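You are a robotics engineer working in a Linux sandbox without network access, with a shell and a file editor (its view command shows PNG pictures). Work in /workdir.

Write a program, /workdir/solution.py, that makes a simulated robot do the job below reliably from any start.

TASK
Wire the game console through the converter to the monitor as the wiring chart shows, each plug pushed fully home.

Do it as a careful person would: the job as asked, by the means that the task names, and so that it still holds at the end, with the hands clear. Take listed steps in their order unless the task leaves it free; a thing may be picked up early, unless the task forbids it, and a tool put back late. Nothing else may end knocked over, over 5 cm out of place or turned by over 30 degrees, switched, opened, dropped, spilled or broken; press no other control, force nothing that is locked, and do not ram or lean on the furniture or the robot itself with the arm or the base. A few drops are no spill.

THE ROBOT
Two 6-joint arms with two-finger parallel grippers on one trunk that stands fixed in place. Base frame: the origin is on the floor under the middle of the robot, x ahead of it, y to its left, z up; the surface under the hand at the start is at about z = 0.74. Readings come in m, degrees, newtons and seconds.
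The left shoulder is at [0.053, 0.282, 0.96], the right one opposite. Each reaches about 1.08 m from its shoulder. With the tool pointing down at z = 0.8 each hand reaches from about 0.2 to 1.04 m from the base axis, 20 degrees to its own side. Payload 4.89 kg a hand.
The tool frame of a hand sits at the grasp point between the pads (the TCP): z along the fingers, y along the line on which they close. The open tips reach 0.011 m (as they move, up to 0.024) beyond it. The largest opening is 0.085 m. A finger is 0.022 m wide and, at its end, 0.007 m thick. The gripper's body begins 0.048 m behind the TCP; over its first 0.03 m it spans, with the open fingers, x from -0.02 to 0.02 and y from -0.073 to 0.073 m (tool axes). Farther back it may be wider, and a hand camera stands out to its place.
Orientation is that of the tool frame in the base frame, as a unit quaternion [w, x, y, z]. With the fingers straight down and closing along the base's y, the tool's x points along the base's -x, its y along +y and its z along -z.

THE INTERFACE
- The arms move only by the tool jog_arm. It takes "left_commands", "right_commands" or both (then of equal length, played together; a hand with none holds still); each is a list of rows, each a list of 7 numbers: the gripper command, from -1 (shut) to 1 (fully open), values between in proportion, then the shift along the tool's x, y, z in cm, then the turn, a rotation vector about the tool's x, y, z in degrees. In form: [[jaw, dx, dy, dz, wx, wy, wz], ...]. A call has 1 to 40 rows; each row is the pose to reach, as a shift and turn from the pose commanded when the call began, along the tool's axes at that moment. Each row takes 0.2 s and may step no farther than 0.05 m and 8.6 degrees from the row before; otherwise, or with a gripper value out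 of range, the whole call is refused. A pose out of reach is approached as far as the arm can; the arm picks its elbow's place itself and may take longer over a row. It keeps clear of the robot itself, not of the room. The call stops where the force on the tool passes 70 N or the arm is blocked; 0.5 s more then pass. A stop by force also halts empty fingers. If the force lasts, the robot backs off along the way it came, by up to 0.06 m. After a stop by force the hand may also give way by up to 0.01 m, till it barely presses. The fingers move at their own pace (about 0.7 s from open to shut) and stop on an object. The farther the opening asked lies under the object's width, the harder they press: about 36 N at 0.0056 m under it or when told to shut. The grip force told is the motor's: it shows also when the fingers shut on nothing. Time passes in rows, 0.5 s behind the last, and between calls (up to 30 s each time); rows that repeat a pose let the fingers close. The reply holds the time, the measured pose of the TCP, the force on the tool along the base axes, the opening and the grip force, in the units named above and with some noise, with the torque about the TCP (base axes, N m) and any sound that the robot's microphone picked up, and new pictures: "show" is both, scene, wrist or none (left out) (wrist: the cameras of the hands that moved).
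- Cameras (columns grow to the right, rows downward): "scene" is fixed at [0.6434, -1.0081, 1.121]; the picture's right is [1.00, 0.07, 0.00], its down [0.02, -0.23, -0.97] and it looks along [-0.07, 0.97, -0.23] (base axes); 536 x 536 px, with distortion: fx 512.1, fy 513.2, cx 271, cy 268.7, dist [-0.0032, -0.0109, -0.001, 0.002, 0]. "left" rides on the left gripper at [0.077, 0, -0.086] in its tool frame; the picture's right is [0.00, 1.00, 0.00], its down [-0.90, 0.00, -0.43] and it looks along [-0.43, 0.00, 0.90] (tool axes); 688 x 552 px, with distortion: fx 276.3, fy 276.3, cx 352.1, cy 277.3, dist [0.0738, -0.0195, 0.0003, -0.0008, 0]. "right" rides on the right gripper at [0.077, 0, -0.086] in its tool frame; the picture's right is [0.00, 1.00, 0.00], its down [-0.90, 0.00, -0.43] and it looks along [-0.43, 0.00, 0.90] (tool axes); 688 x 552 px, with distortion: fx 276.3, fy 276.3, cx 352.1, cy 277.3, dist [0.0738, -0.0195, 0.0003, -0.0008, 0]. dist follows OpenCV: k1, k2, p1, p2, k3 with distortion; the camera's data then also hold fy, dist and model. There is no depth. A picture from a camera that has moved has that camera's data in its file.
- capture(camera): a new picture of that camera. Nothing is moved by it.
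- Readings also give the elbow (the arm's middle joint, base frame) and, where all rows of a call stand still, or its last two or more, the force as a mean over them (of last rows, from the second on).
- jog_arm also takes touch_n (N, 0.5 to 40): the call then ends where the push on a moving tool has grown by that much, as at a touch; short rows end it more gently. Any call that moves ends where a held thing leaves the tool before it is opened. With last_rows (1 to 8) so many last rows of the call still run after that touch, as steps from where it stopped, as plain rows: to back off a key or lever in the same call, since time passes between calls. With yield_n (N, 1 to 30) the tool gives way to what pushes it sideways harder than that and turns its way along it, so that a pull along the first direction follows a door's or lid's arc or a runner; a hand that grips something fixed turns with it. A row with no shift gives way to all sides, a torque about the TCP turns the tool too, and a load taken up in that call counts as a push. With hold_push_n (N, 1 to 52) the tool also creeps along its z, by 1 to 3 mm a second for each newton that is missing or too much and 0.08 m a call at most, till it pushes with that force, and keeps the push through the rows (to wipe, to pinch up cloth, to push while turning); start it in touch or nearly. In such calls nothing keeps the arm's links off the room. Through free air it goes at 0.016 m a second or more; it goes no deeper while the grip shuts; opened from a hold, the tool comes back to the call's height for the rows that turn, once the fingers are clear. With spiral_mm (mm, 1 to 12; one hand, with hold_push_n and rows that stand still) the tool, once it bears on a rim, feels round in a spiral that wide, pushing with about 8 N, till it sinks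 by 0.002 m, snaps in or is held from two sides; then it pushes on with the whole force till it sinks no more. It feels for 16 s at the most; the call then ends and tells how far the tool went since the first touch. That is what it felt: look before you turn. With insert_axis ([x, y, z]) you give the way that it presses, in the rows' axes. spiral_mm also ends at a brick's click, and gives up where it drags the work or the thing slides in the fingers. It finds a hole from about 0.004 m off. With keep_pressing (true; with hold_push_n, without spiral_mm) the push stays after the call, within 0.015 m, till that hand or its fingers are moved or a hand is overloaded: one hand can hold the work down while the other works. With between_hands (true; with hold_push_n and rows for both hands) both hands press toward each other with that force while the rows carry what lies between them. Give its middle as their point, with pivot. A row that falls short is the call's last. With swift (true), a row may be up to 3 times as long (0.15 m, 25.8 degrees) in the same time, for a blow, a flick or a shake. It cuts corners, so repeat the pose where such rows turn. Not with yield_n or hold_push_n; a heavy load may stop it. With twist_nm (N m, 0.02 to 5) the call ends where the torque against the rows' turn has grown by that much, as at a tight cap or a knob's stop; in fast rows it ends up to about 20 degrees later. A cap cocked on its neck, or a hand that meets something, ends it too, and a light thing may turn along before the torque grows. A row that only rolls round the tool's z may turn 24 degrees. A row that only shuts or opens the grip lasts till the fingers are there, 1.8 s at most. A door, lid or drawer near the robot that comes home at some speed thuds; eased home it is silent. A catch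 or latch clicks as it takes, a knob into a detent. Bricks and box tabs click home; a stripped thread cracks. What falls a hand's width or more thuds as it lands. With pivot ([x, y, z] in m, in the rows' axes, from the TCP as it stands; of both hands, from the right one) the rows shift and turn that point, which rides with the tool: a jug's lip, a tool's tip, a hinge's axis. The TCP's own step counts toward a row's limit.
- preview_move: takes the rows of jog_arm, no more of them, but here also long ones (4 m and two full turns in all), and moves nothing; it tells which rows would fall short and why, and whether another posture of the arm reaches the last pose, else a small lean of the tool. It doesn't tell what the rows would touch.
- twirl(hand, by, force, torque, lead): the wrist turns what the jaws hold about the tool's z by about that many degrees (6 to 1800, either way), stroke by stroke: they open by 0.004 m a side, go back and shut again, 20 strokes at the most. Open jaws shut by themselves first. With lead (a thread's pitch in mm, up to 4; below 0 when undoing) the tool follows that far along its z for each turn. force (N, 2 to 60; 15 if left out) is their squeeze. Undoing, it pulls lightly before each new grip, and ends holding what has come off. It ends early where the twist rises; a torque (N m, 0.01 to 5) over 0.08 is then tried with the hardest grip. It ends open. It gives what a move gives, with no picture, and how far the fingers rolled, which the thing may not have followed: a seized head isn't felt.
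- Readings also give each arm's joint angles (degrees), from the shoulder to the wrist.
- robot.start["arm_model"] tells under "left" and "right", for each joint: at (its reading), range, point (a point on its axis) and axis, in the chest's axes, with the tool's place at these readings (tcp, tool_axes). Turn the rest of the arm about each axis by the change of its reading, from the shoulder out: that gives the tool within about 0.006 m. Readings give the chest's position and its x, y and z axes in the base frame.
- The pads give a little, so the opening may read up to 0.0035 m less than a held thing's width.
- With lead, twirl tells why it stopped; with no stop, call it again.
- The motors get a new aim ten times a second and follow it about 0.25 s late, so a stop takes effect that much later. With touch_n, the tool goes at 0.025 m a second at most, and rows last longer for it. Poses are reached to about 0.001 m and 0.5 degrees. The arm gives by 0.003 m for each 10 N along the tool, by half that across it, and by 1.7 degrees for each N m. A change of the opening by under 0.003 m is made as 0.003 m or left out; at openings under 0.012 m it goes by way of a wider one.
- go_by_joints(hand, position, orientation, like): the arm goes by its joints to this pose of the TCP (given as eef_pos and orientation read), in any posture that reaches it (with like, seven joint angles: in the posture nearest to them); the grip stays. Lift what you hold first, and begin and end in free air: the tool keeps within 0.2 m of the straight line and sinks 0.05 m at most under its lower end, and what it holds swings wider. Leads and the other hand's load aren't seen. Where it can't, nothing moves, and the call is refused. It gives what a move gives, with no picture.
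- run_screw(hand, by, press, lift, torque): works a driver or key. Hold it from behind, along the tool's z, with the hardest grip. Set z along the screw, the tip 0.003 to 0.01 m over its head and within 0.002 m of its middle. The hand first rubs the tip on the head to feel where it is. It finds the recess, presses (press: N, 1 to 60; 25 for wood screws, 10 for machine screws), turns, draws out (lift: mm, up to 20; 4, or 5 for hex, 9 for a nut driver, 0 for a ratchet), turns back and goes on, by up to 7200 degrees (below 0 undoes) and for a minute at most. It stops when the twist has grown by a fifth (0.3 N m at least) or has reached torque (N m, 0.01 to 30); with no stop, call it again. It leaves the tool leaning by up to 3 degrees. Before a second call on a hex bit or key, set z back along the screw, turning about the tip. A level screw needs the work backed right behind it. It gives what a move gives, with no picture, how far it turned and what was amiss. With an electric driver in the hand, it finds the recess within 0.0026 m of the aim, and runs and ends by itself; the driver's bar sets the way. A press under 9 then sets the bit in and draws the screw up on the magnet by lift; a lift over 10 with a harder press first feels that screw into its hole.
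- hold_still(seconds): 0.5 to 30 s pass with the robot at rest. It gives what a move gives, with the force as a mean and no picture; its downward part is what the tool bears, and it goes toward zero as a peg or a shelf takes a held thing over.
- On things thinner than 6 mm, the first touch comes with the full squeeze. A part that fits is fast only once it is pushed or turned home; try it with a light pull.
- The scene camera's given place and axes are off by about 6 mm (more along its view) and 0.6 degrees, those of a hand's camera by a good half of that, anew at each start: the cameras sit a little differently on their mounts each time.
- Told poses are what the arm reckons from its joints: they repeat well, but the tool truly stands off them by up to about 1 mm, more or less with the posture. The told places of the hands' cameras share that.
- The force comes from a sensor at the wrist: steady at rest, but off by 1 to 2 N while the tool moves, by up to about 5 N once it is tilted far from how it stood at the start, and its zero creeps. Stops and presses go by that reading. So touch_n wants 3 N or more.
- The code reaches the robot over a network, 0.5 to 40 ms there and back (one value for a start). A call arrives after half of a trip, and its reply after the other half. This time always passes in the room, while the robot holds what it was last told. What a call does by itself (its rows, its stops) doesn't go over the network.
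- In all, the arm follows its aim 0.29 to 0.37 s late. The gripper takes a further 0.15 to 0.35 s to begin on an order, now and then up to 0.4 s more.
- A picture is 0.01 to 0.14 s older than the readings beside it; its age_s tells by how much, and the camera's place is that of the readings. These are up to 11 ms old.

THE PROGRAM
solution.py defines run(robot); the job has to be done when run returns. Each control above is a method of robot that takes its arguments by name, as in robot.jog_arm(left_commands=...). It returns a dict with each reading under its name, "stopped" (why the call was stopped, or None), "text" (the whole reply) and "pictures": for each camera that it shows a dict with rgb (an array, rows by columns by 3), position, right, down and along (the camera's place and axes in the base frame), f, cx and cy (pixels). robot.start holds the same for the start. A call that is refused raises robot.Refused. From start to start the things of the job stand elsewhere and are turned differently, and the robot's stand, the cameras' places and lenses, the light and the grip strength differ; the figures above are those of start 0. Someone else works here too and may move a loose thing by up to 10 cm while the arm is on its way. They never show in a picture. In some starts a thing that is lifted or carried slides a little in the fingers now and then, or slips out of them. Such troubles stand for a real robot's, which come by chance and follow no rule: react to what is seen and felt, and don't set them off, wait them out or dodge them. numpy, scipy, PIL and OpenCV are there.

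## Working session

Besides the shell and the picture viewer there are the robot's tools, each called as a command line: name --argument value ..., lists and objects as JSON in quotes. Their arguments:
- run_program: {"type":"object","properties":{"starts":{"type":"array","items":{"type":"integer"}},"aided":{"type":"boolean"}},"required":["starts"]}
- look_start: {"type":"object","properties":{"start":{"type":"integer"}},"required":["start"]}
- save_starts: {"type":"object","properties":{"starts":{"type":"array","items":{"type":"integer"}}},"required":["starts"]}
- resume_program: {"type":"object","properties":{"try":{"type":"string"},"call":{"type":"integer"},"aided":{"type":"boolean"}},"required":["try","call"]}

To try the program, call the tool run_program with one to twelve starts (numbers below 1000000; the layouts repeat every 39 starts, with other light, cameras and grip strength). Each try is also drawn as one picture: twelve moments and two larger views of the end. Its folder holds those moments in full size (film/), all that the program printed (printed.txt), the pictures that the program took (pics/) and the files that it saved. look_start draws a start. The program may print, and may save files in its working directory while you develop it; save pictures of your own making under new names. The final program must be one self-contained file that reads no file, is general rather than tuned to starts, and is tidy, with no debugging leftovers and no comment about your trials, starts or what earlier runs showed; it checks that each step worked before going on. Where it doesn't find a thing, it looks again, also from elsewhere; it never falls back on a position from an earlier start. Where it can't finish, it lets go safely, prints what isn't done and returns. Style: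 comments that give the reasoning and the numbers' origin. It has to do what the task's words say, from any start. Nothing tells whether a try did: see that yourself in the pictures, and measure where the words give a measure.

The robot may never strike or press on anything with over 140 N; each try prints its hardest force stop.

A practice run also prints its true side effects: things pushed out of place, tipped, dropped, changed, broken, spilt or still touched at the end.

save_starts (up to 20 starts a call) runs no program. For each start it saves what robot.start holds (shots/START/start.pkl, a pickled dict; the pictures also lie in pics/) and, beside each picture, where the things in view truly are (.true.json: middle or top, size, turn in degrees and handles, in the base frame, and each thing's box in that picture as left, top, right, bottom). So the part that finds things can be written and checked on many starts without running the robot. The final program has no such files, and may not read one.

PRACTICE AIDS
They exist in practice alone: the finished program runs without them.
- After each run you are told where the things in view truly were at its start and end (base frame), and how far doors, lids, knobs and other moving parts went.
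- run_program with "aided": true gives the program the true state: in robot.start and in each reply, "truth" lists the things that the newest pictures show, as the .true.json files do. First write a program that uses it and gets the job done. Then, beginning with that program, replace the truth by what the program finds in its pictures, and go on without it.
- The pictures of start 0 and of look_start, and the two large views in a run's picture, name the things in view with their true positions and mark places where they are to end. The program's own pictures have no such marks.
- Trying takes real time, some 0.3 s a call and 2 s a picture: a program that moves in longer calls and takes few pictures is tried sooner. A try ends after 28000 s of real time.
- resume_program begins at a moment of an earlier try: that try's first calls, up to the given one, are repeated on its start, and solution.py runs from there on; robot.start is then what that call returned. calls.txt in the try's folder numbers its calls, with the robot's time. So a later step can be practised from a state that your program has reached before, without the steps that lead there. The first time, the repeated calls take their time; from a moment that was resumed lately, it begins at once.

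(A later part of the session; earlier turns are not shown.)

run_program --starts '[0,3,14,30]'

```text
start 0: the program ran to its end; ended at 31 s after 11 calls; force stops 0; side effects: rig power lead is still touched; picture: runs/008_start0/film.png
truly, at the start (base frame, m): video lead middle [0.488, 0.18, 0.743]; video lead plug middle [0.479, 0.04, 0.747], turned -171.0 degrees; video lead plug middle [0.542, 0.05, 0.747], turned -171.0 degrees; sound lead middle [0.493, -0.089, 0.742]; sound lead plug middle [0.614, -0.259, 0.746], turned -162.0 degrees; sound lead plug middle [0.655, -0.246, 0.746], turned -162.0 degrees; power lead middle [0.688, -0.153, 0.742]; power lead plug middle [0.584, -0.095, 0.746], turned 65.0 degrees; power lead plug middle [0.603, -0.056, 0.745], turned 65.0 degrees; screen lead middle [0.818, -0.242, 0.742]; screen lead plug middle [0.724, -0.135, 0.745], turned 32.0 degrees; screen lead plug middle [0.762, -0.112, 0.745], turned 32.0 degrees; light switch rocker middle [0.837, 0.342, 1.193], turned to 7.0 degrees (shut -7.0, open 7.0); game console middle [0.602, 0.251, 0.774], turned -41.0 degrees; door lever middle [0.573, 0.66, 1.021], turned to -0.0 degrees (shut 0.0, open 40.0)
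truly, at the end (base frame, m): video lead middle [0.488, 0.18, 0.743]; video lead plug middle [0.479, 0.04, 0.747], turned -171.0 degrees; video lead plug middle [0.542, 0.05, 0.747], turned -171.0 degrees; sound lead middle [0.493, -0.089, 0.742]; sound lead plug middle [0.614, -0.259, 0.746], turned -162.0 degrees; sound lead plug middle [0.655, -0.246, 0.746], turned -162.0 degrees; power lead middle [0.686, -0.159, 0.742]; power lead plug middle [0.584, -0.095, 0.746], turned 65.0 degrees; power lead plug middle [0.606, -0.059, 0.745], turned 57.0 degrees; screen lead middle [0.818, -0.242, 0.742]; screen lead plug middle [0.724, -0.135, 0.745], turned 32.0 degrees; screen lead plug middle [0.762, -0.112, 0.745], turned 32.0 degrees; rig monitor middle [0.926, -0.088, 0.852], turned -52.0 degrees; door middle [0.369, 0.864, 0.999], turned to 0.0 degrees (shut 0.0, open 100.0); game console middle [0.602, 0.251, 0.774], turned -41.0 degrees
truly, parts that move: light switch rocker turns from -7 (shut) to 7 (open) degrees: 7 at the start, 7 to 7 on the way, 7 at the end; door lever turns from 0 (shut) to 40 (open) degrees: -0 at the start, -0 to -0 on the way, -0 at the end; door turns from 0 (shut) to 100 (open) degrees: 0 at the start, 0 to 0 on the way, 0 at the end
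"solution.py", line 1155, in run
    Wiring(robot).work()
    ~~~~~~~~~~~~~~~~~~^^
  File "solution.py", line 1144, in work
    self.connect(port)
    ~~~~~~~~~~~~^^^^^^
  File "solution.py", line 1127, in connect
    hold = self.pick(plug, hold)
  File "solution.py", line 1187, in w
    r = f(*a, **k); log(name, _f(a) if args else '', '->', _f(r)); return r
  File "solution.py", line 1059, in pick
    self.loose.remove(plug)
    ~~~~~~~~~~~~~~~~~^^^^^^
  File "<string>", line 14, in __eq__
ValueError: The truth value of an array with more than one element is ambiguous. Use a.any() or a.all()

t 30.8 seated 0

start 3: the program ran to its end; ended at 219 s after 103 calls; force stops 0; side effects: rig power lead is still touched; picture: runs/008_start3/film.png
truly, at the start (base frame, m): video lead middle [0.387, 0.224, 0.742]; video lead plug middle [0.488, 0.127, 0.747], turned -121.0 degrees; video lead plug middle [0.521, 0.182, 0.747], turned -121.0 degrees; sound lead middle [0.502, 0.036, 0.742]; sound lead plug middle [0.642, -0.139, 0.746], turned -136.0 degrees; sound lead plug middle [0.672, -0.109, 0.746], turned -133.0 degrees; power lead middle [0.694, -0.079, 0.743]; power lead plug middle [0.579, -0.028, 0.746], turned 56.0 degrees; power lead plug middle [0.604, 0.009, 0.745], turned 56.0 degrees; screen lead middle [0.885, -0.127, 0.742]; screen lead plug middle [0.769, -0.046, 0.745], turned 46.0 degrees; screen lead plug middle [0.799, -0.014, 0.745], turned 46.0 degrees; game console middle [0.626, 0.332, 0.774], turned -41.0 degrees
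truly, at the end (base frame, m): video lead middle [0.523, 0.051, 0.755]; video lead plug middle [0.649, 0.117, 0.774], turned -45.0 degrees; video lead plug middle [0.574, 0.186, 0.774], turned -41.0 degrees; sound lead middle [0.507, 0.038, 0.742]; sound lead plug middle [0.641, -0.14, 0.746], turned -136.0 degrees; sound lead plug middle [0.673, -0.112, 0.746], turned -136.0 degrees; power lead middle [0.704, -0.02, 0.759]; power lead plug middle [0.692, 0.08, 0.774], turned -44.0 degrees; power lead plug middle [0.817, 0.016, 0.774], turned -48.0 degrees; screen lead middle [0.692, -0.092, 0.749]; screen lead plug middle [0.725, 0.046, 0.774], turned -44.0 degrees; screen lead plug middle [0.801, -0.003, 0.745], turned -28.0 degrees; rig monitor middle [0.94, 0.015, 0.852], turned -48.0 degrees; door middle [0.369, 0.935, 0.999], turned to 0.0 degrees (shut 0.0, open 100.0); game console middle [0.626, 0.332, 0.774], turned -41.0 degrees
truly, parts that move: door turns from 0 (shut) to 100 (open) degrees: 0 at the start, 0 to 0 on the way, 0 at the end
monitor INPUT B: the plug lies too near a device
monitor INPUT B: the plug lies too near a device
monitor INPUT B: the plug lies too near a device
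"solution.py", line 1155, in run
    Wiring(robot).work()
    ~~~~~~~~~~~~~~~~~~^^
  File "solution.py", line 1144, in work
    self.connect(port)
    ~~~~~~~~~~~~^^^^^^
  File "solution.py", line 1127, in connect
    hold = self.pick(plug, hold)
  File "solution.py", line 1187, in w
    r = f(*a, **k); log(name, _f(a) if args else '', '->', _f(r)); return r
  File "solution.py", line 1059, in pick
    self.loose.remove(plug)
    ~~~~~~~~~~~~~~~~~^^^^^^
  File "<string>", line 14, in __eq__
ValueError: The truth value of an array with more than one element is ambiguous. Use a.any() or a.all()

t 218.8 seated 5

start 14: the program ran to its end; ended at 65 s after 20 calls; force stops 0; side effects: none; picture: runs/008_start14/film.png
truly, at the start (base frame, m): video lead middle [0.571, 0.33, 0.742]; video lead plug middle [0.553, 0.191, 0.747], turned -174.0 degrees; video lead plug middle [0.617, 0.197, 0.747], turned -174.0 degrees; sound lead middle [0.452, 0.262, 0.739]; sound lead plug middle [0.538, 0.056, 0.746], turned -151.0 degrees; sound lead plug middle [0.576, 0.077, 0.746], turned -151.0 degrees; power lead middle [0.642, -0.103, 0.742]; power lead plug middle [0.633, 0.024, 0.746], turned -6.0 degrees; power lead plug middle [0.676, 0.019, 0.745], turned -6.0 degrees; screen lead middle [0.782, -0.259, 0.742]; screen lead plug middle [0.712, -0.136, 0.745], turned 21.0 degrees; screen lead plug middle [0.753, -0.121, 0.745], turned 21.0 degrees; rig monitor middle [0.896, -0.099, 0.852], turned -109.0 degrees
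truly, at the end (base frame, m): video lead middle [0.571, 0.33, 0.742]; video lead plug middle [0.553, 0.191, 0.747], turned -174.0 degrees; video lead plug middle [0.617, 0.197, 0.747], turned -174.0 degrees; sound lead middle [0.452, 0.262, 0.739]; sound lead plug middle [0.538, 0.056, 0.746], turned -151.0 degrees; sound lead plug middle [0.576, 0.077, 0.746], turned -151.0 degrees; power lead middle [0.642, -0.103, 0.742]; power lead plug middle [0.633, 0.024, 0.746], turned -6.0 degrees; power lead plug middle [0.676, 0.019, 0.745], turned -6.0 degrees; screen lead middle [0.782, -0.259, 0.742]; screen lead plug middle [0.712, -0.136, 0.745], turned 21.0 degrees; screen lead plug middle [0.753, -0.121, 0.745], turned 21.0 degrees
t 65.0 seated 0

start 30: the program ran to its end; ended at 261 s after 108 calls; force stops 6, the hardest at 93 N; side effects: none; picture: runs/008_start30/film.png
truly, at the start (base frame, m): video lead middle [0.45, -0.056, 0.742]; video lead plug middle [0.414, -0.191, 0.747], turned 178.0 degrees; video lead plug middle [0.478, -0.193, 0.747], turned 178.0 degrees; sound lead middle [0.226, -0.311, 0.737]; sound lead plug middle [0.263, -0.529, 0.746], turned -162.0 degrees; sound lead plug middle [0.307, -0.52, 0.746], turned -160.0 degrees; power lead middle [0.442, -0.477, 0.742]; power lead plug middle [0.365, -0.376, 0.746], turned 27.0 degrees; power lead plug middle [0.404, -0.356, 0.745], turned 27.0 degrees; screen lead middle [0.638, -0.663, 0.742]; screen lead plug middle [0.543, -0.557, 0.745], turned 33.0 degrees; screen lead plug middle [0.58, -0.533, 0.745], turned 33.0 degrees; game console middle [0.649, -0.163, 0.774], turned -96.0 degrees; light switch rocker middle [0.834, -0.25, 1.193], turned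 to 7.0 degrees (shut -7.0, open 7.0); door lever middle [0.872, 0.162, 1.021], turned to -0.0 degrees (shut 0.0, open 40.0); rig monitor middle [0.717, -0.524, 0.852], turned -91.0 degrees
truly, at the end (base frame, m): video lead middle [0.45, -0.056, 0.742]; video lead plug middle [0.414, -0.191, 0.747], turned 178.0 degrees; video lead plug middle [0.478, -0.193, 0.747], turned 178.0 degrees; sound lead middle [0.226, -0.311, 0.737]; sound lead plug middle [0.263, -0.529, 0.746], turned -162.0 degrees; sound lead plug middle [0.307, -0.52, 0.746], turned -160.0 degrees; power lead middle [0.496, -0.469, 0.779]; power lead plug middle [0.496, -0.382, 0.774], turned -90.0 degrees; power lead plug middle [0.63, -0.437, 0.802], turned 115.0 degrees; screen lead middle [0.448, -0.535, 0.754]; screen lead plug middle [0.496, -0.43, 0.774], turned -90.0 degrees; screen lead plug middle [0.63, -0.546, 0.774], turned -93.0 degrees; game console middle [0.649, -0.163, 0.774], turned -96.0 degrees
truly, parts that move: light switch rocker turns from -7 (shut) to 7 (open) degrees: 7 at the start, 7 to 7 on the way, 7 at the end; door lever turns from 0 (shut) to 40 (open) degrees: -0 at the start, -0 to -0 on the way, -0 at the end
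monitor 5 V OUT: the plug did not go in
monitor 5 V OUT: no loose flat power plug in sight
monitor 5 V OUT: no loose flat power plug in sight
"solution.py", line 1155, in run
    Wiring(robot).work()
    ~~~~~~~~~~~~~~~~~~^^
  File "solution.py", line 1144, in work
    self.connect(port)
    ~~~~~~~~~~~~^^^^^^
  File "solution.py", line 1127, in connect
    hold = self.pick(plug, hold)
  File "solution.py", line 1187, in w
    r = f(*a, **k); log(name, _f(a) if args else '', '->', _f(r)); return r
  File "solution.py", line 1059, in pick
    self.loose.remove(plug)
    ~~~~~~~~~~~~~~~~~^^^^^^
  File "<string>", line 14, in __eq__
ValueError: The truth value of an array with more than one element is ambiguous. Use a.any() or a.all()

t 260.5 seated 3
```

```bash
cd /workdir; ls; ls runs; wc -l src/*.py; cat build.sh; cat src/p0_head.py src/p1_hand.py src/p2_things.py
```

```text
body.py
build.sh
lib0.py
pics
runs
shots
sol.py
solution.py
src
start0
tools
view
003_start0
004_start1
005_start0
006_start0
007_start1
007_start10
007_start11
007_start12
007_start2
007_start3
007_start4
007_start5
007_start6
007_start7
007_start8
007_start9
008_start0
008_start14
008_start3
008_start30
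   65 src/dev.py
   60 src/p0_head.py
  160 src/p1_hand.py
  132 src/p2_things.py
  242 src/p3_see.py
  152 src/p4_arm.py
  409 src/p5_job.py
 1220 total
#!/bin/bash
# build.sh [dev-part]: concatenates the parts
cd /workdir; cat src/p[0-9]*.py > sol.py
if [ -n "$1" ]; then cat sol.py "$@" > solution.py; fi
"""Wire the game console through the converter to the monitor.

Lengths are in millimetres and angles in degrees, in the robot's base frame
unless a comment says otherwise.
"""
import functools
from dataclasses import dataclass, replace

import cv2
import numpy as np
from PIL import Image, ImageDraw, ImageFont
from scipy import fft, ndimage, optimize
from scipy.spatial.transform import Rotation

TABLE = 740.0   # height of the bench top
UP = np.array([0.0, 0.0, 1.0])


# ------------------------------------------------------------------ geometry

def ahead(heading):
    """Level unit vector of a heading (0 is the base's x, 90 its y)."""
    return np.array([np.cos(np.radians(heading)), np.sin(np.radians(heading)), 0.0])


def bearing(vector):
    return np.degrees(np.arctan2(vector[1], vector[0]))


def wrap(angle):
    return (angle + 180.0) % 360.0 - 180.0


def at_height(point, z):
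    return np.array([point[0], point[1], z], float)


def turn(axes, angles):
    return Rotation.from_euler(axes, angles, degrees=True).as_matrix()


def lattice(*ranges):
    """All combinations of the given values, one to a row."""
    return np.stack(np.meshgrid(*ranges, indexing='ij'), -1).reshape(-1, len(ranges))


def disc(radius):
    size = 2 * int(round(radius)) + 1
    return cv2.getStructuringElement(cv2.MORPH_ELLIPSE, (size, size))


def sample(image, pixels, outside=0.0):
    """Values of a one-channel picture at (column, row) places."""
    return ndimage.map_coordinates(image, [pixels[..., 1], pixels[..., 0]],
                                   order=1, cval=outside)


def tempered(misfits, scale):
    """Misfits flattened beyond a scale, so that outliers do not pull a fit."""
    return np.sign(misfits) * scale * np.sqrt(np.log1p((misfits / scale) ** 2))


# ------------------------------------------------- the gripper and its camera

FULL_OPENING = 85.0


def tip_reach(opening):
    """How far the fingertips stand beyond the TCP: 24 when shut, less as they
    swing out on links of 57.15 that are upright at an opening of 9.8."""
    return 24.0 - 57.15 + np.sqrt(57.15 ** 2 - (opening / 2 - 4.9) ** 2)


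def gripper_parts(opening):
    """The gripper as convex parts, each an array of corners in the tool frame."""
    half, tip = opening / 2, tip_reach(opening)
    inner = np.array([half + 7.8, tip - 47.5])   # the finger's two hinges
    outer = inner + [17.9, -6.5]
    swing = np.radians(41.1) - np.arcsin((half - 4.9) / 57.15)
    elbow = [30.6 + 31.7 * np.cos(swing - 0.12), -86.6 + 31.7 * np.sin(swing - 0.12)]
    ring = np.array([ahead(a)[:2] for a in range(0, 360, 45)])

    def link(a, b, radius):
        return np.vstack([a + radius * ring, b + radius * ring])

    def slab(y0, y1, z0, z1):
        return lattice([y0, y1], [z0, z1])

    side = [(slab(half, half + 7.5, tip - 37.5, tip), 11),         # pad
            (slab(half + 7, half + 14, tip - 45, tip - 7), 7.5),   # finger's back
            (link(inner, outer, 8), 9),
            (link([12.7, -80], inner, 7.5), 17.5),
            (link(elbow, outer, 8), 13.5),
            (slab(0, 15, -90, -49), 11.5),                         # palm
            (np.array([[0, -55], [15, -56], [38, -72], [38, -90], [0, -90]]), 19)]
    return [np.array([[x, sign * y, z] for y, z in outline for x in (-depth, depth)], float)
            for outline, depth in side for sign in (1, -1)]


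class Camera:
    """A lens at a place; its axes are the picture's right, down and along."""

    def __init__(self, picture, place, axes):
        self.place, self.axes = place, axes
        self.matrix = np.array([[picture['f'], 0, picture['cx']],
                                [0, picture.get('fy', picture['f']), picture['cy']],
                                [0, 0, 1]])
        self.distortion = np.array(picture.get('dist', np.zeros(5)), float)
        self.shape = picture['rgb'].shape[:2]

    def project(self, points):
        """Pixels of points; those behind or far beside the lens land far outside."""
        seen = (points - self.place) @ self.axes
        depth = np.maximum(seen[..., 2], 1.0)
        x, y = seen[..., 0] / depth, seen[..., 1] / depth
        k1, k2, p1, p2, k3 = self.distortion
        r2 = np.minimum(x * x + y * y, 3.0)   # the polynomial holds to the corners only
        gain = 1 + r2 * (k1 + r2 * (k2 + r2 * k3))
        u = x * gain + 2 * p1 * x * y + p2 * (r2 + 2 * x * x)
        v = y * gain + 2 * p2 * x * y + p1 * (r2 + 2 * y * y)
        return np.stack([u, v], -1) * np.diag(self.matrix)[:2] + self.matrix[:2, 2]

    def on_level(self, pixels, z):
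        """Where the rays of pixels meet the level plane at height z."""
        flat = cv2.undistortPoints(np.asarray(pixels, float).reshape(-1, 1, 2),
                                   self.matrix, self.distortion).reshape(-1, 2)
        rays = np.c_[flat, np.ones(len(flat))] @ self.axes.T
        return self.place + rays * ((z - self.place[2]) / np.minimum(rays[:, 2:], -1e-3))

    def resample(self, image, points):
        """The picture's values at a two-dimensional grid of points."""
        pixels = np.clip(self.project(points), -9, 9999).astype(np.float32)
        return cv2.remap(image, pixels, None, cv2.INTER_LINEAR)

    def cover(self, parts):
        """Mask of the pixels that convex parts cover."""
        mask = np.zeros(self.shape, np.uint8)
        for corners in parts:
            pixels = np.clip(self.project(corners), -4000, 4000).astype(np.int32)
            cv2.fillConvexPoly(mask, cv2.convexHull(pixels), 1)
        return mask


# Straight edges of the open gripper's outline as its camera sees it (tool frame,
# side of positive y): the pad's end, its lower and its far edge, and two
# edges of the palm. The background lies to the right of each as it runs.
OUTLINE = np.array([[[11.0, 48.0, 7.2], [11.0, 43.0, 7.2]],
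                    [[7.0, 42.45, 10.15], [-6.0, 42.45, 10.15]],
                    [[-10.65, 42.5, 5.0], [-10.65, 42.5, -22.0]],
                    [[11.0, 13.5, -49.35], [11.0, 8.5, -49.35]],
                    [[10.95, 6.3, -49.72], [10.86, 1.3, -51.02]]])
MOUNT_PLACE = np.array([76.8, 0.0, -86.2])   # the camera's nominal place and axes
MOUNT_AXES = turn('zy', [90, -25.48])


def calibrate_mount(pictures):
    """The camera's true place and axes in the tool frame, from pictures with
    the fingers open. The told ones are off by some 3 mm, twice what a socket
    forgives; the gripper's own outline fixes them to a few tenths."""
    points, tangents = [], []
    for (start, end), count in zip(OUTLINE, (5, 8, 14, 8, 8)):
        for mirror in (np.array([1, 1, 1]), np.array([1, -1, 1])):
            steps = (np.arange(count)[:, None] + 0.5) / count
            points.append((start + steps * (end - start)) * mirror)
            tangents.append(np.tile((end - start) * mirror * mirror[1], (count, 1)))
    points, tangents = np.vstack(points), np.vstack(tangents)

    def mounted(error):
        twist = Rotation.from_rotvec(error[3:6], degrees=True).as_matrix()
        return Camera(pictures[0], MOUNT_PLACE + error[:3], MOUNT_AXES @ twist)

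    camera = mounted(np.zeros(6))
    along = camera.project(points + 0.01 * tangents) - camera.project(points)
    outward = along[:, ::-1] * [-1, 1] / np.linalg.norm(along, axis=1)[:, None]
    greys = [ndimage.gaussian_filter(p['rgb'].mean(2), 0.7) for p in pictures]

    # First the shift with the best dark-to-bright step all round the outline.
    shifts = lattice(np.arange(-8, 8.1, 0.8), np.arange(-6.4, 6.5, 0.8), np.arange(-11, 11.1, 1.0))
    pixels = camera.project(points - shifts[:, None])
    contrast = 0
    for grey in greys:
        soft = ndimage.gaussian_filter(np.sqrt(grey), 1.2)
        step = sample(soft, pixels + 3 * outward) - sample(soft, pixels - 3 * outward)
        contrast = contrast + np.clip(step, -1, 3).sum(1)
    error = np.r_[shifts[np.argmax(contrast)], np.zeros(4)]

    # Then all six freedoms, and a seventh for blur that fattens the outline.
    spread = np.array([2.4, 1.8, 3.5, 0.22, 0.22, 0.22, 0.2])
    for reach in (5.0, 3.5, 2.0):
        pixels = mounted(error).project(points)
        offsets = np.arange(-reach, reach + 0.01, 0.25)
        lines = pixels[:, None] + offsets[:, None] * outward[:, None]
        edges, weights = [], []
        for grey in greys:
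            slope = sample(grey, lines + outward[:, None]) - sample(grey, lines - outward[:, None])
            peak, height = slope.argmax(1), slope.max(1)
            crest = np.maximum(slope - height[:, None] / 2, 0) * (abs(offsets - offsets[peak, None]) < 2)
            edges.append(pixels + outward * (crest @ offsets / (crest.sum(1) + 1e-9))[:, None])
            weights.append((height > 18) & (peak > 0) & (peak < len(offsets) - 1))
        edges, weights = np.array(edges), np.array(weights) / (0.2 * np.sqrt(len(greys)))

        def misfit(trial):
            gaps = ((edges - mounted(trial).project(points)) * outward).sum(-1) - trial[6]
            return np.r_[(tempered(gaps, 0.5) * weights).ravel(), trial / spread]

        error = optimize.least_squares(misfit, error).x
    camera = mounted(error)
    return camera.place, camera.axes


class View(Camera):
    """A picture of a hand camera, placed by the tool's pose and the mount."""

    def __init__(self, picture, tcp, tool_axes, mount, opening):
        super().__init__(picture, tcp + tool_axes @ mount[0], tool_axes @ mount[1])
        self.tcp, self.tool_axes, self.opening = tcp, tool_axes, opening
        self.rgb = picture['rgb'].astype(np.float32)
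        own = self.cover([tcp + part @ tool_axes.T for part in gripper_parts(opening)])
        self.clear = cv2.dilate(own, disc(3)) == 0   # where the hand is not in the way
        self.colours = lead_colours(self.rgb, self.clear)


# ----------------------------------------------------------------- the things

@dataclass(frozen=True)
class Kind:
    """A kind of plug. Its frame sits in the middle of the body's front face,
    with x towards the metal tip."""
    name: str
    colour: str
    width: float
    height: float
    straight: float    # length of the body with parallel sides
    length: float      # of the whole body, which tapers behind that
    tail: float        # width at the body's rear end
    tip: float         # length of the metal tip
    mouth: tuple       # width and height of the socket that takes it
    round: bool = False

    def section(self, x, width, height):
        if self.round or width < 8:
            corners = np.array([ahead(a)[:2] for a in range(0, 360, 30)])
        else:   # flat bodies have bevelled edges
            corners = np.vstack([lattice([-1, 1], [-0.7, 0.7]), lattice([-0.88, 0.88], [-1, 1])])
        return np.c_[np.full(len(corners), x), corners * [width / 2, height / 2]]

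    def parts(self):
        """The body and the sleeve round the cord, as convex parts."""
        body = [self.section(0, self.width, self.height),
                self.section(-self.straight, self.width, self.height),
                self.section(-self.length, self.tail, 0.75 * self.height)]
        sleeve = [self.section(-self.length, 6.5, 6.5), self.section(-self.length - 12, 4, 4)]
        return [np.vstack(body), np.vstack(sleeve)]


VIDEO = Kind('video', 'blue', 34, 15, 26, 37, 20, 6.5, (17.5, 8.5))
JACK = Kind('sound', 'green', 11.3, 11.3, 24, 30, 8.5, 13.7, (4, 4), round=True)
BARREL = Kind('round power', 'red', 11.3, 11.3, 24, 30, 8.5, 9, (6.3, 6.3), round=True)
USB = Kind('flat power', 'red', 17, 10, 21.5, 30.5, 9.5, 8.5, (12.5, 5))
SCREEN = Kind('screen', 'black', 21, 11, 21.5, 30.5, 12, 8.3, (14.7, 5))
KINDS = (VIDEO, JACK, BARREL, USB, SCREEN)
COLOURS = ('blue', 'green', 'red', 'black')


@dataclass(frozen=True)
class Socket:
    label: str
    offset: float        # to the right of the front's middle
    label_width: float
    kind: Kind


@dataclass(frozen=True)
class Model:
    """A device: the sockets on its front and the boxes that it fills, each as
    (left, right, front, back, top) from the middle of the front's foot."""
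    name: str
    sockets: tuple
    boxes: tuple


SOCKET_HEIGHT, LABEL_HEIGHT, LETTER_SIZE = 34.3, 48.5, 5.6   # above the bench
CONSOLE = Model('console', (Socket('PHONES', -62.3, 34.3, JACK),
                            Socket('SOUND OUT', -8.0, 44.2, JACK),
                            Socket('VIDEO OUT', 56.0, 44.0, VIDEO)),
                ((-100, 100, 0, 250, 69),))
CONVERTER = Model('converter', (Socket('VIDEO IN', -50.2, 35.5, VIDEO),
                                Socket('5 V IN', 5.7, 22.7, BARREL),
                                Socket('SCREEN OUT', 53.7, 44.2, SCREEN)),
                  ((-83, 83, 0, 110, 60), (-50, 50, 30, 90, 80), (-97, 97, -5, 115, 15)))
MONITOR = Model('monitor', (Socket('5 V OUT', -84.0, 32.0, USB),
                            Socket('INPUT A', -28.0, 32.6, SCREEN),
                            Socket('INPUT B', 28.0, 32.6, SCREEN),
                            Socket('SOUND IN', 84.0, 39.0, JACK)),
                ((-114, 114, 0, 150, 62), (-125, 125, 70, 150, 228)))
MODELS = (CONSOLE, CONVERTER, MONITOR)

# The wiring chart, a row for each lead.
CHART = {'blue': ((CONSOLE, 'VIDEO OUT'), (CONVERTER, 'VIDEO IN')),
         'green': ((CONSOLE, 'SOUND OUT'), (MONITOR, 'SOUND IN')),
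         'red': ((CONVERTER, '5 V IN'), (MONITOR, '5 V OUT')),
         'black': ((CONVERTER, 'SCREEN OUT'), (MONITOR, 'INPUT B'))}


@dataclass
class Device:
    """Where a device stands: the middle of its front's foot, and the heading
    in which plugs go in."""
    model: Model
    origin: np.ndarray
    heading: float
    score: float = 0.0   # how well the front matched when last seen
    shown: float = 0.0   # and how much of it was in view

    def point(self, right, height, depth=0.0):
        axes = np.array([ahead(self.heading - 90), UP, ahead(self.heading)])
        return self.origin + np.stack(np.broadcast_arrays(right, height, depth), -1) @ axes

    def mouth(self, socket):
        return self.point(socket.offset, SOCKET_HEIGHT)

    def parts(self, margin=0.0):
        corners = [lattice([left - margin, right + margin], [0, top + margin], [front - margin, back + margin])
                   for left, right, front, back, top in self.model.boxes]
        return [self.point(*c.T) for c in corners]

    def distance(self, points):
        """How far points lie from the device (0 inside it)."""
        local = (points - self.origin) @ np.array([ahead(self.heading - 90), ahead(self.heading), UP]).T
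        gaps = [np.maximum(np.maximum([left, front, -1e3] - local, local - [right, back, top]), 0)
                for left, right, front, back, top in self.model.boxes]
        return np.linalg.norm(gaps, axis=-1).min(0)


@dataclass
class Plug:
    """Where a plug is: the middle of its body's front face and its heading."""
    kind: Kind
    front: np.ndarray
    heading: float
    score: float = 0.0

    def point(self, forward, left=0.0):
        axes = np.array([ahead(self.heading), ahead(self.heading + 90)])
        return self.front + np.stack(np.broadcast_arrays(forward, left), -1) @ axes

    @property
    def middle(self):
        return self.point(-self.kind.length / 2)

    def parts(self):
        return [self.front + part @ turn('z', self.heading).T for part in self.kind.parts()]
```

```bash
cd /workdir; cat src/p3_see.py src/p4_arm.py
```

```text
# ------------------------------------------------------------ finding devices

FACE_GRAIN = 0.25                      # a drawn front has pixels of this size
FACE_TOP, FACE_BOTTOM = 55.0, 26.0     # and spans these heights


def face_reach(model):
    return max(abs(s.offset) + s.label_width / 2 for s in model.sockets) + 4


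@functools.lru_cache
def drawn_face(model):
    """The front as it should look, 1 for ink: each socket with its label above."""
    reach = face_reach(model)
    face = Image.new('L', (round(2 * reach / FACE_GRAIN), round((FACE_TOP - FACE_BOTTOM) / FACE_GRAIN)))
    font = ImageFont.load_default(60)

    def box(offset, height, size):
        return [round(v / FACE_GRAIN) for v in (reach + offset - size[0] / 2, FACE_TOP - height - size[1] / 2, *size)]

    for socket in model.sockets:
        words = Image.new('L', (600, 100))
        ImageDraw.Draw(words).text((10, 10), socket.label, 255, font, stroke_width=1.5)
        x, y, w, h = box(socket.offset, LABEL_HEIGHT, (socket.label_width, LETTER_SIZE))
        face.paste(words.crop(words.getbbox()).resize((w, h)), (x, y))
        x, y, w, h = box(socket.offset, SOCKET_HEIGHT, socket.kind.mouth)
        draw = ImageDraw.Draw(face)
        (draw.ellipse if socket.kind.round else draw.rectangle)((x, y, x + w - 1, y + h - 1), 200)
    return np.asarray(face, np.float32) / 255


def face_samples(model, step, blur):
    """Offsets and heights of a grid on the front, and the blurred ink there."""
    reach = face_reach(model)
    right, height = np.meshgrid(np.arange(-reach + 1, reach - 1, step[0]),
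                                np.arange(FACE_TOP - 1, FACE_BOTTOM + 1, -step[1]))
    soft = ndimage.gaussian_filter(drawn_face(model), np.array(blur)[::-1] / FACE_GRAIN)
    return right, height, sample(soft, np.stack([reach + right, FACE_TOP - height], -1) / FACE_GRAIN - 0.5)


def ink(view, size):
    """How much darker than its surroundings each pixel is, for marks up to
    size pixels thick, and where that can be told: not on the hand or a lead."""
    grey = view.rgb.mean(2)
    paper = cv2.morphologyEx(cv2.GaussianBlur(grey, (0, 0), 1), cv2.MORPH_CLOSE, disc(size / 2))
    tinted = (sum(view.colours[c] for c in COLOURS[:3]) > 0.5).astype(np.uint8)
    known = (view.clear & (cv2.dilate(tinted, disc(1)) == 0)).astype(np.float32)
    return np.clip(1 - grey / (paper + 1), 0, 0.7) * known, known


def fit_device(view, device, taken=()):
    """Shift and turn a device until its drawn front matches the picture best.
    The score is their correlation; taken are the sockets that plugs hide."""
    offset = device.point(0, LABEL_HEIGHT) - view.place
    pixel = np.linalg.norm(offset) / view.matrix[0, 0]
    facing = offset @ ahead(device.heading) / np.linalg.norm(offset)
    if facing < 0.2:
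        return replace(device, score=0.0)
    marks, known = ink(view, 11 / pixel + 2)

    def moved(change):
        return replace(device, origin=device.point(change[0], 0, change[1]), heading=device.heading + change[2])

    change = np.zeros(3)
    for blur, stride in ((1.6, 1.5), (0.5, 0.4)):
        across = np.hypot(blur, 0.7 * pixel)
        right, height, wanted = face_samples(device.model, (across, 1.0), (across, across / facing))
        soft = cv2.GaussianBlur(marks, (0, 0), blur / pixel)
        free = np.ones(right.shape, bool)
        for socket in taken:
            free &= (abs(right - socket.offset) > socket.kind.width / 2 + 10) | (height > LABEL_HEIGHT - 4)
        weight = free * sample(known, view.project(moved(change).point(right, height)))
        shown = (weight * wanted).sum() / (free * wanted).sum()
        if shown < 0.15:
            return replace(device, score=0.0)
        weight /= weight.sum()
        wanted = wanted - (weight * wanted).sum()

        def mismatch(trial):
            seen = sample(soft, view.project(moved(trial).point(right, height)))
            seen -= (weight * seen).sum()
            return -(weight * seen * wanted).sum() / np.sqrt(
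                ((weight * seen ** 2).sum() + 0.01 ** 2) * (weight * wanted ** 2).sum())

        best = optimize.minimize(mismatch, change, method='Nelder-Mead', options={
            'initial_simplex': change + stride * np.vstack([np.zeros(3), np.eye(3)]), 'xatol': 0.03, 'fatol': 1e-3})
        change = best.x
    return replace(moved(change), score=-best.fun, shown=shown)


def search_devices(view, models, centre, radius, headings, taken=None):
    """The best match of each model's front within a radius of a place and at
    the given headings. For each height on a front, the picture's ink is laid
    on the level plane of that height; a front is then a row in all these maps."""
    grain, rise = 2.0, 3.0
    pixel = np.linalg.norm(at_height(centre, TABLE) - view.place) / view.matrix[0, 0]
    marks = cv2.GaussianBlur(ink(view, 12 / pixel + 2)[0], (0, 0), 1.2 / pixel)
    half = int((radius + 120) / grain)
    steps = np.arange(-half, half + 1) * grain
    level = at_height(centre, TABLE) + np.dstack([*np.meshgrid(steps, steps), np.zeros((len(steps),) * 2)])
    faces = {model: face_samples(model, (grain, rise), (1.8, 2.2)) for model in models}
    maps = [view.resample(marks, level + height * UP) for height in faces[models[0]][1][:, 0]]
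    size = cv2.getOptimalDFTSize(len(steps))
    within = np.hypot(*np.meshgrid(steps, steps)) <= radius
    found = {model: [] for model in models}
    for heading in headings:
        axes = np.array([ahead(heading - 90), ahead(heading)])[:, :2].T
        warp = np.c_[axes, half - axes @ [half, half]]
        rows = np.array([cv2.warpAffine(m, warp, m.shape, flags=cv2.INTER_LINEAR | cv2.WARP_INVERSE_MAP) for m in maps])
        spectrum, mean, power = fft.rfft(rows, size), rows.mean(0), (rows ** 2).mean(0)
        for model, (right, _, wanted) in faces.items():
            wanted = (wanted - wanted.mean()) / (wanted.std() * wanted.size)
            count = wanted.shape[1]
            match = fft.irfft(np.einsum('hyk,hk->yk', spectrum, fft.rfft(wanted, size).conj()), size)
            match = np.roll(match, count // 2, 1)[:, :len(steps)]
            spread = cv2.blur(power, (count, 1)) - cv2.blur(mean, (count, 1)) ** 2
            match = within * match / np.sqrt(np.maximum(spread, 0) + 0.012 ** 2)
            row, column = np.unravel_index(match.argmax(), match.shape)
            origin = (at_height(centre, TABLE) + steps[row] * ahead(heading)
                      + (steps[column] - right[0, count // 2]) * ahead(heading - 90))
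            found[model].append(Device(model, origin, heading, match[row, column]))
    best = {}
    for model, guesses in found.items():
        rivals = []
        for guess in sorted(guesses, key=lambda d: -d.score):
            if len(rivals) < 3 and all(np.linalg.norm(guess.origin - d.origin) > 15 for d in rivals):
                rivals.append(guess)
        hidden = taken[model] if taken else ()
        best[model] = max((fit_device(view, d, hidden) for d in rivals),
                          key=lambda d: d.score * min(1.0, 0.4 + d.shown))
    return best


# -------------------------------------------------------------- finding plugs

def ramp(values, low, high):
    return np.clip((values - low) / (high - low), 0, 1)


def lead_colours(rgb, clear):
    """How surely each pixel shows a lead of each colour, from 0 to 1.
    Tints are log ratios to the bench, the commonest thing in view, which
    takes out the camera's colour cast; each ramp lies midway between two classes."""
    smooth = cv2.GaussianBlur(rgb, (0, 0), 0.6) + 12   # keeps grain in the dark from reading as tint
    grey = smooth.mean(2)
    bench = np.median(smooth[clear & (grey > np.percentile(grey[clear], 40))], axis=0)
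    red, green, blue = np.log(smooth / bench).transpose(2, 0, 1)
    cool, leafy = blue - red, green - (red + blue) / 2
    shares = {'blue': ramp(cool, 0.45, 0.75) * ramp(leafy, 0.35, 0.2),
              'green': ramp(leafy, 0.15, 0.4) * ramp(green - red, 0.1, 0.3),
              'red': ramp(red - green, 0.35, 0.7)}
    # Shadows on the bench get as dark as the sheen on a black plug, but are warmer.
    small = cv2.resize(grey, None, fx=0.25, fy=0.25, interpolation=cv2.INTER_AREA)
    around = cv2.resize(cv2.morphologyEx(small, cv2.MORPH_CLOSE, disc(10)), grey.shape[::-1])
    limit = 0.36 + 0.24 * ramp(cool, -0.15, 0.12)
    tinted = cv2.dilate(np.minimum(2 * sum(shares.values()), 1), disc(1))
    shares['black'] = ramp(grey / around - limit, 0.06, -0.06) * (1 - tinted)
    return {colour: (share * clear).astype(np.float32) for colour, share in shares.items()}


def evidence(view, colour, hidden):
    """+1 where a pixel has a lead's colour, -1 where it has not, and 0 where
    that cannot be told: behind the hand, a device or another lead."""
    others = sum(view.colours[c] for c in COLOURS if c != colour and c != 'black')
    others = cv2.dilate(np.minimum(others, 1), disc(1))
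    own = view.colours[colour]
    return ((own - (1 - own) * (1 - others)) * (view.clear & ~hidden)).astype(np.float32)


def match_outline(view, signs, parts, slack):
    """Slide the outline of a plug's parts over the evidence by up to slack mm.
    Returns the best score (1 if the outline is filled and nothing of that
    colour lies round it) and the shift in pixels."""
    body = parts[0].mean(0)
    pixel = (body - view.place) @ view.axes[:, 2] / view.matrix[0, 0]
    if pixel < 0.1:
        return -1.0, np.zeros(2)
    rim, play = int(np.ceil(2.5 / pixel)), int(np.ceil(slack / pixel))
    hulls = [cv2.convexHull(view.project(part).astype(np.float32))[:, 0] for part in parts]
    low = np.floor(np.vstack(hulls).min(0)) - rim
    size = (np.ceil(np.vstack(hulls).max(0)) + rim + 1 - low).astype(int)
    if size.max() > 400:
        return -1.0, np.zeros(2)
    layers = []
    for hull in hulls:   # drawn four times too fine, for smooth edges
        fine = np.zeros(4 * size[::-1], np.uint8)
        cv2.fillConvexPoly(fine, np.round((hull - low) * 4 + 1.5).astype(np.int32), 255)
        layers.append(cv2.resize(fine, size, interpolation=cv2.INTER_AREA) / np.float32(255))
    inside = np.maximum(*layers)
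    around = np.maximum(cv2.dilate(layers[0], disc(rim)) - inside, 0)
    pattern = (inside / inside.sum() - around / around.sum()) / 2
    patch = cv2.warpAffine(signs, np.c_[np.eye(2), play - low], size + 2 * play, flags=cv2.INTER_NEAREST)
    scores = cv2.matchTemplate(patch, pattern, cv2.TM_CCORR)
    crest = np.maximum(scores - scores.max() + 0.04, 0)
    return scores.max(), np.array(ndimage.center_of_mass(crest))[::-1] - play


def fit_plug(view, signs, plug, turns, slack):
    """The best match of a plug among turns about its middle, within slack mm."""
    results = []
    for angle in turns:
        trial = replace(plug, heading=plug.heading + angle)
        trial.front = plug.middle + plug.kind.length / 2 * ahead(trial.heading)
        trial.score, shift = match_outline(view, signs, trial.parts(), slack)
        trial.front += view.on_level(view.project(plug.middle) + shift, plug.front[2])[0] - plug.middle
        results.append(trial)
    return max(results, key=lambda p: p.score)


def find_plugs(view, hidden, colours=COLOURS):
    """The plugs that lie on the bench in a picture, the clearest first. A plug
    is a stretch of a lead's colour that is much wider than the cord."""
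    grain = 2.0
    steps = np.arange(-500, 500, grain)
    level = at_height(view.place, TABLE + 6) + np.dstack([*np.meshgrid(steps, steps), np.zeros((len(steps),) * 2)])
    plugs = []
    for colour in colours:
        signs = evidence(view, colour, hidden)
        dense = cv2.GaussianBlur(view.resample(view.colours[colour] * ~hidden, level), (0, 0), 4 / grain)
        for _ in range(7):
            spot = np.unravel_index(dense.argmax(), dense.shape)
            if dense[spot] < 0.5:
                break
            fits = []
            for kind in (k for k in KINDS if k.colour == colour):
                plug = Plug(kind, at_height(level[spot], TABLE + kind.height / 2) + [kind.length / 2, 0, 0], 0.0)
                plug = fit_plug(view, signs, plug, np.arange(0, 360, 15), 14)
                plug = fit_plug(view, signs, plug, (-8, -4, 0, 4, 8, 172, 176, 180, 184, 188), 5)
                fits.append(fit_plug(view, signs, plug, np.arange(-3, 3.1, 1), 2))
            plug = max(fits, key=lambda p: p.score)
            dense[np.linalg.norm(level - level[spot], axis=-1) < 14] = 0
            if plug.score > 0.5:
                dense[np.linalg.norm(level - plug.middle, axis=-1) < max(plug.kind.width, 25) * 0.7] = 0
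                plugs.append(plug)
    distinct = []
    for plug in sorted(plugs, key=lambda p: -p.score):
        if all(p.kind.colour != plug.kind.colour or np.linalg.norm(p.middle - plug.middle) > 0.9 * p.kind.width
               for p in distinct):
            distinct.append(replace(plug, heading=wrap(plug.heading)))
    return distinct


# ------------------------------------------------------------------- the arms

FLIP = np.diag([-1.0, 1.0, -1.0])


@dataclass(frozen=True)
class Pose:
    """A pose of the tool. At lean 0 the fingers point down, the camera is behind
    them and a held plug points along the heading; a lean swings the fingertips
    ahead. Headings are not wrapped, since the wrist has an end stop."""
    place: np.ndarray
    heading: float
    lean: float = 0.0
    roll: float = 0.0

    @property
    def axes(self):
        return turn('ZYX', [self.heading, -self.lean, self.roll]) @ FLIP

    def moved(self, forward=0.0, left=0.0, up=0.0):
        shift = forward * ahead(self.heading) + left * ahead(self.heading + 90) + up * UP
        return replace(self, place=self.place + shift)

    def at_least(self, height):
        """The same pose, raised if the TCP is less than this high above the bench."""
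        return replace(self, place=at_height(self.place, max(self.place[2], TABLE + height)))

    def towards(self, other, share):
        return Pose(*((1 - share) * a + share * b for a, b in zip(vars(self).values(), vars(other).values())))

    def angle_to(self, other):
        return np.linalg.norm([self.heading - other.heading, self.lean - other.lean, self.roll - other.roll])


class Arm:
    """One arm: its readings, its reach and its moves."""

    def __init__(self, robot, side):
        self.robot, self.side = robot, side
        model = robot.start['arm_model'][side]
        chest, chest_axes = 1000 * np.array(robot.start['chest position']), np.array(robot.start['chest axes'])
        self.rest = np.array(model['at'])
        self.limits = np.array(model['range'])
        self.pivots = chest + 1000 * np.array(model['point']) @ chest_axes
        self.shafts = np.array(model['axis']) @ chest_axes
        self.base = self.pivots[0]
        self.pose = Pose(self.base, 0.0)
        self.read(robot.start)
        self.first_pose = self.pose
        self.jaw = 1.0
        self.mount, self.open_pictures = None, [robot.start['pictures'][side]]

    def read(self, reply):
        self.reply = reply
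        axes = Rotation.from_quat(np.roll(reply[self.side + '_orientation'], -1)).as_matrix()
        heading, pitch, roll = Rotation.from_matrix(axes @ FLIP).as_euler('ZYX', degrees=True)
        self.pose = Pose(1000 * np.array(reply[self.side + '_eef_pos']),
                         self.pose.heading + wrap(heading - self.pose.heading), -pitch, roll)
        self.force = np.array(reply[self.side + '_force'])
        self.opening = 1000 * reply[self.side + '_grip_width']

    def straight_heading(self, place):
        """The heading that leaves the wrist in the middle of its range at a place."""
        return bearing(place - self.base)

    def joint_places(self, pose):
        """Where the joints are with the tool at a pose, or None if the arm does
        not get there with some bend left in the elbow and some play in each joint."""
        def chain(angles):
            steps = Rotation.from_rotvec(self.shafts * (angles - self.rest)[:, None], degrees=True).as_matrix()
            axes, shift, places = np.eye(3), np.zeros(3), []
            for pivot, step in zip(self.pivots, steps):
                places.append(axes @ pivot + shift)
                axes = axes @ step
                shift = places[-1] - axes @ pivot
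            return np.array(places), axes @ self.first_pose.place + shift, axes @ self.first_pose.axes

        def miss(angles):
            _, place, axes = chain(angles)
            return np.r_[place - pose.place, 100 * (axes - wanted).ravel()]

        wanted = pose.axes
        swing = wrap(bearing(pose.place - self.base) - bearing(self.first_pose.place - self.base))
        guess = self.rest.copy()
        guess[0] += swing * self.shafts[0, 2]
        guess[6] += (pose.heading - self.first_pose.heading - swing) * self.shafts[6, 2]
        solution = optimize.least_squares(miss, guess, method='lm', xtol=1e-4, max_nfev=300)
        play = np.minimum(solution.x - self.limits[:, 0], self.limits[:, 1] - solution.x)
        if np.linalg.norm(solution.fun) > 1 or (np.delete(play, 2) < 2).any() or solution.x[3] < 18:
            return None
        return chain(solution.x)[0]

    def move(self, *poses, step=45.0, opening=None, **options):
        """Go through poses in rows of 0.2 s that are step mm and 8 degrees long at
        most. Rows count from the pose as measured, so errors do not add up.
        Returns False if the move was stopped."""
        if opening is not None:
            self.jaw = float(np.clip(2 * opening / FULL_OPENING - 1, -1, 1))
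        path, start = [], self.pose
        for end in poses:
            count = max(1, np.ceil(np.linalg.norm(end.place - start.place) / step), np.ceil(start.angle_to(end) / 7.5))
            path += [start.towards(end, share) for share in np.arange(1, count + 1) / count]
            start = end
        while path:
            count = 1   # a call takes 40 rows, and its turns must stay under half a circle
            while count < min(len(path), 39) and self.pose.angle_to(path[count]) < 170:
                count += 1
            axes = self.pose.axes
            rows = [[self.jaw, *((pose.place - self.pose.place) @ axes / 10).tolist(),
                     *Rotation.from_matrix(axes.T @ pose.axes).as_rotvec(degrees=True).tolist()]
                    for pose in path[:count]]
            path = path[count:]
            self.jog(rows + rows[-1:], **options)
            if self.reply['stopped']:
                return False
        return True

    def jog(self, rows, **options):
        self.read(self.robot.jog_arm(**{self.side + '_commands': rows}, **options))

    def settle(self, pose):
        """Take out what a longer move has left of the way to a pose."""
        for _ in range(2):
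            if np.linalg.norm(pose.place - self.pose.place) > 0.5 or pose.angle_to(self.pose) > 0.4:
                self.move(pose)

    def grip(self, opening):
        """Only work the fingers; such a row lasts until they are there."""
        self.jaw = float(np.clip(2 * opening / FULL_OPENING - 1, -1, 1))
        self.jog([[self.jaw, 0, 0, 0, 0, 0, 0]])

    def look(self):
        """A picture at rest. The first ones with open fingers also calibrate the camera."""
        self.jog([[self.jaw, 0, 0, 0, 0, 0, 0]] * 2, show='wrist')
        picture = self.reply['pictures'][self.side]
        if self.opening > FULL_OPENING - 0.5 and len(self.open_pictures) < 4:
            self.open_pictures.append(picture)
            self.mount = calibrate_mount(self.open_pictures)
        return View(picture, self.pose.place, self.pose.axes, self.mount, self.opening)


@functools.lru_cache
def hand_points(opening):
    """Points all over the hand in the tool frame: the gripper, the camera's
    housing, the box opposite it and the wrist above them."""
    parts = gripper_parts(opening) + [lattice([40, 100], [-22, 22], [-120, -85]),
                                      lattice([-55, -30], [-20, 20], [-125, -88]),
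                                      lattice([-40, 40], [-40, 40], [-290, -100])]
    points = np.vstack([(part[:, None] + part[None]).reshape(-1, 3) / 2 for part in parts])
    return points[np.unique(np.round(points / 5), axis=0, return_index=True)[1]]
```

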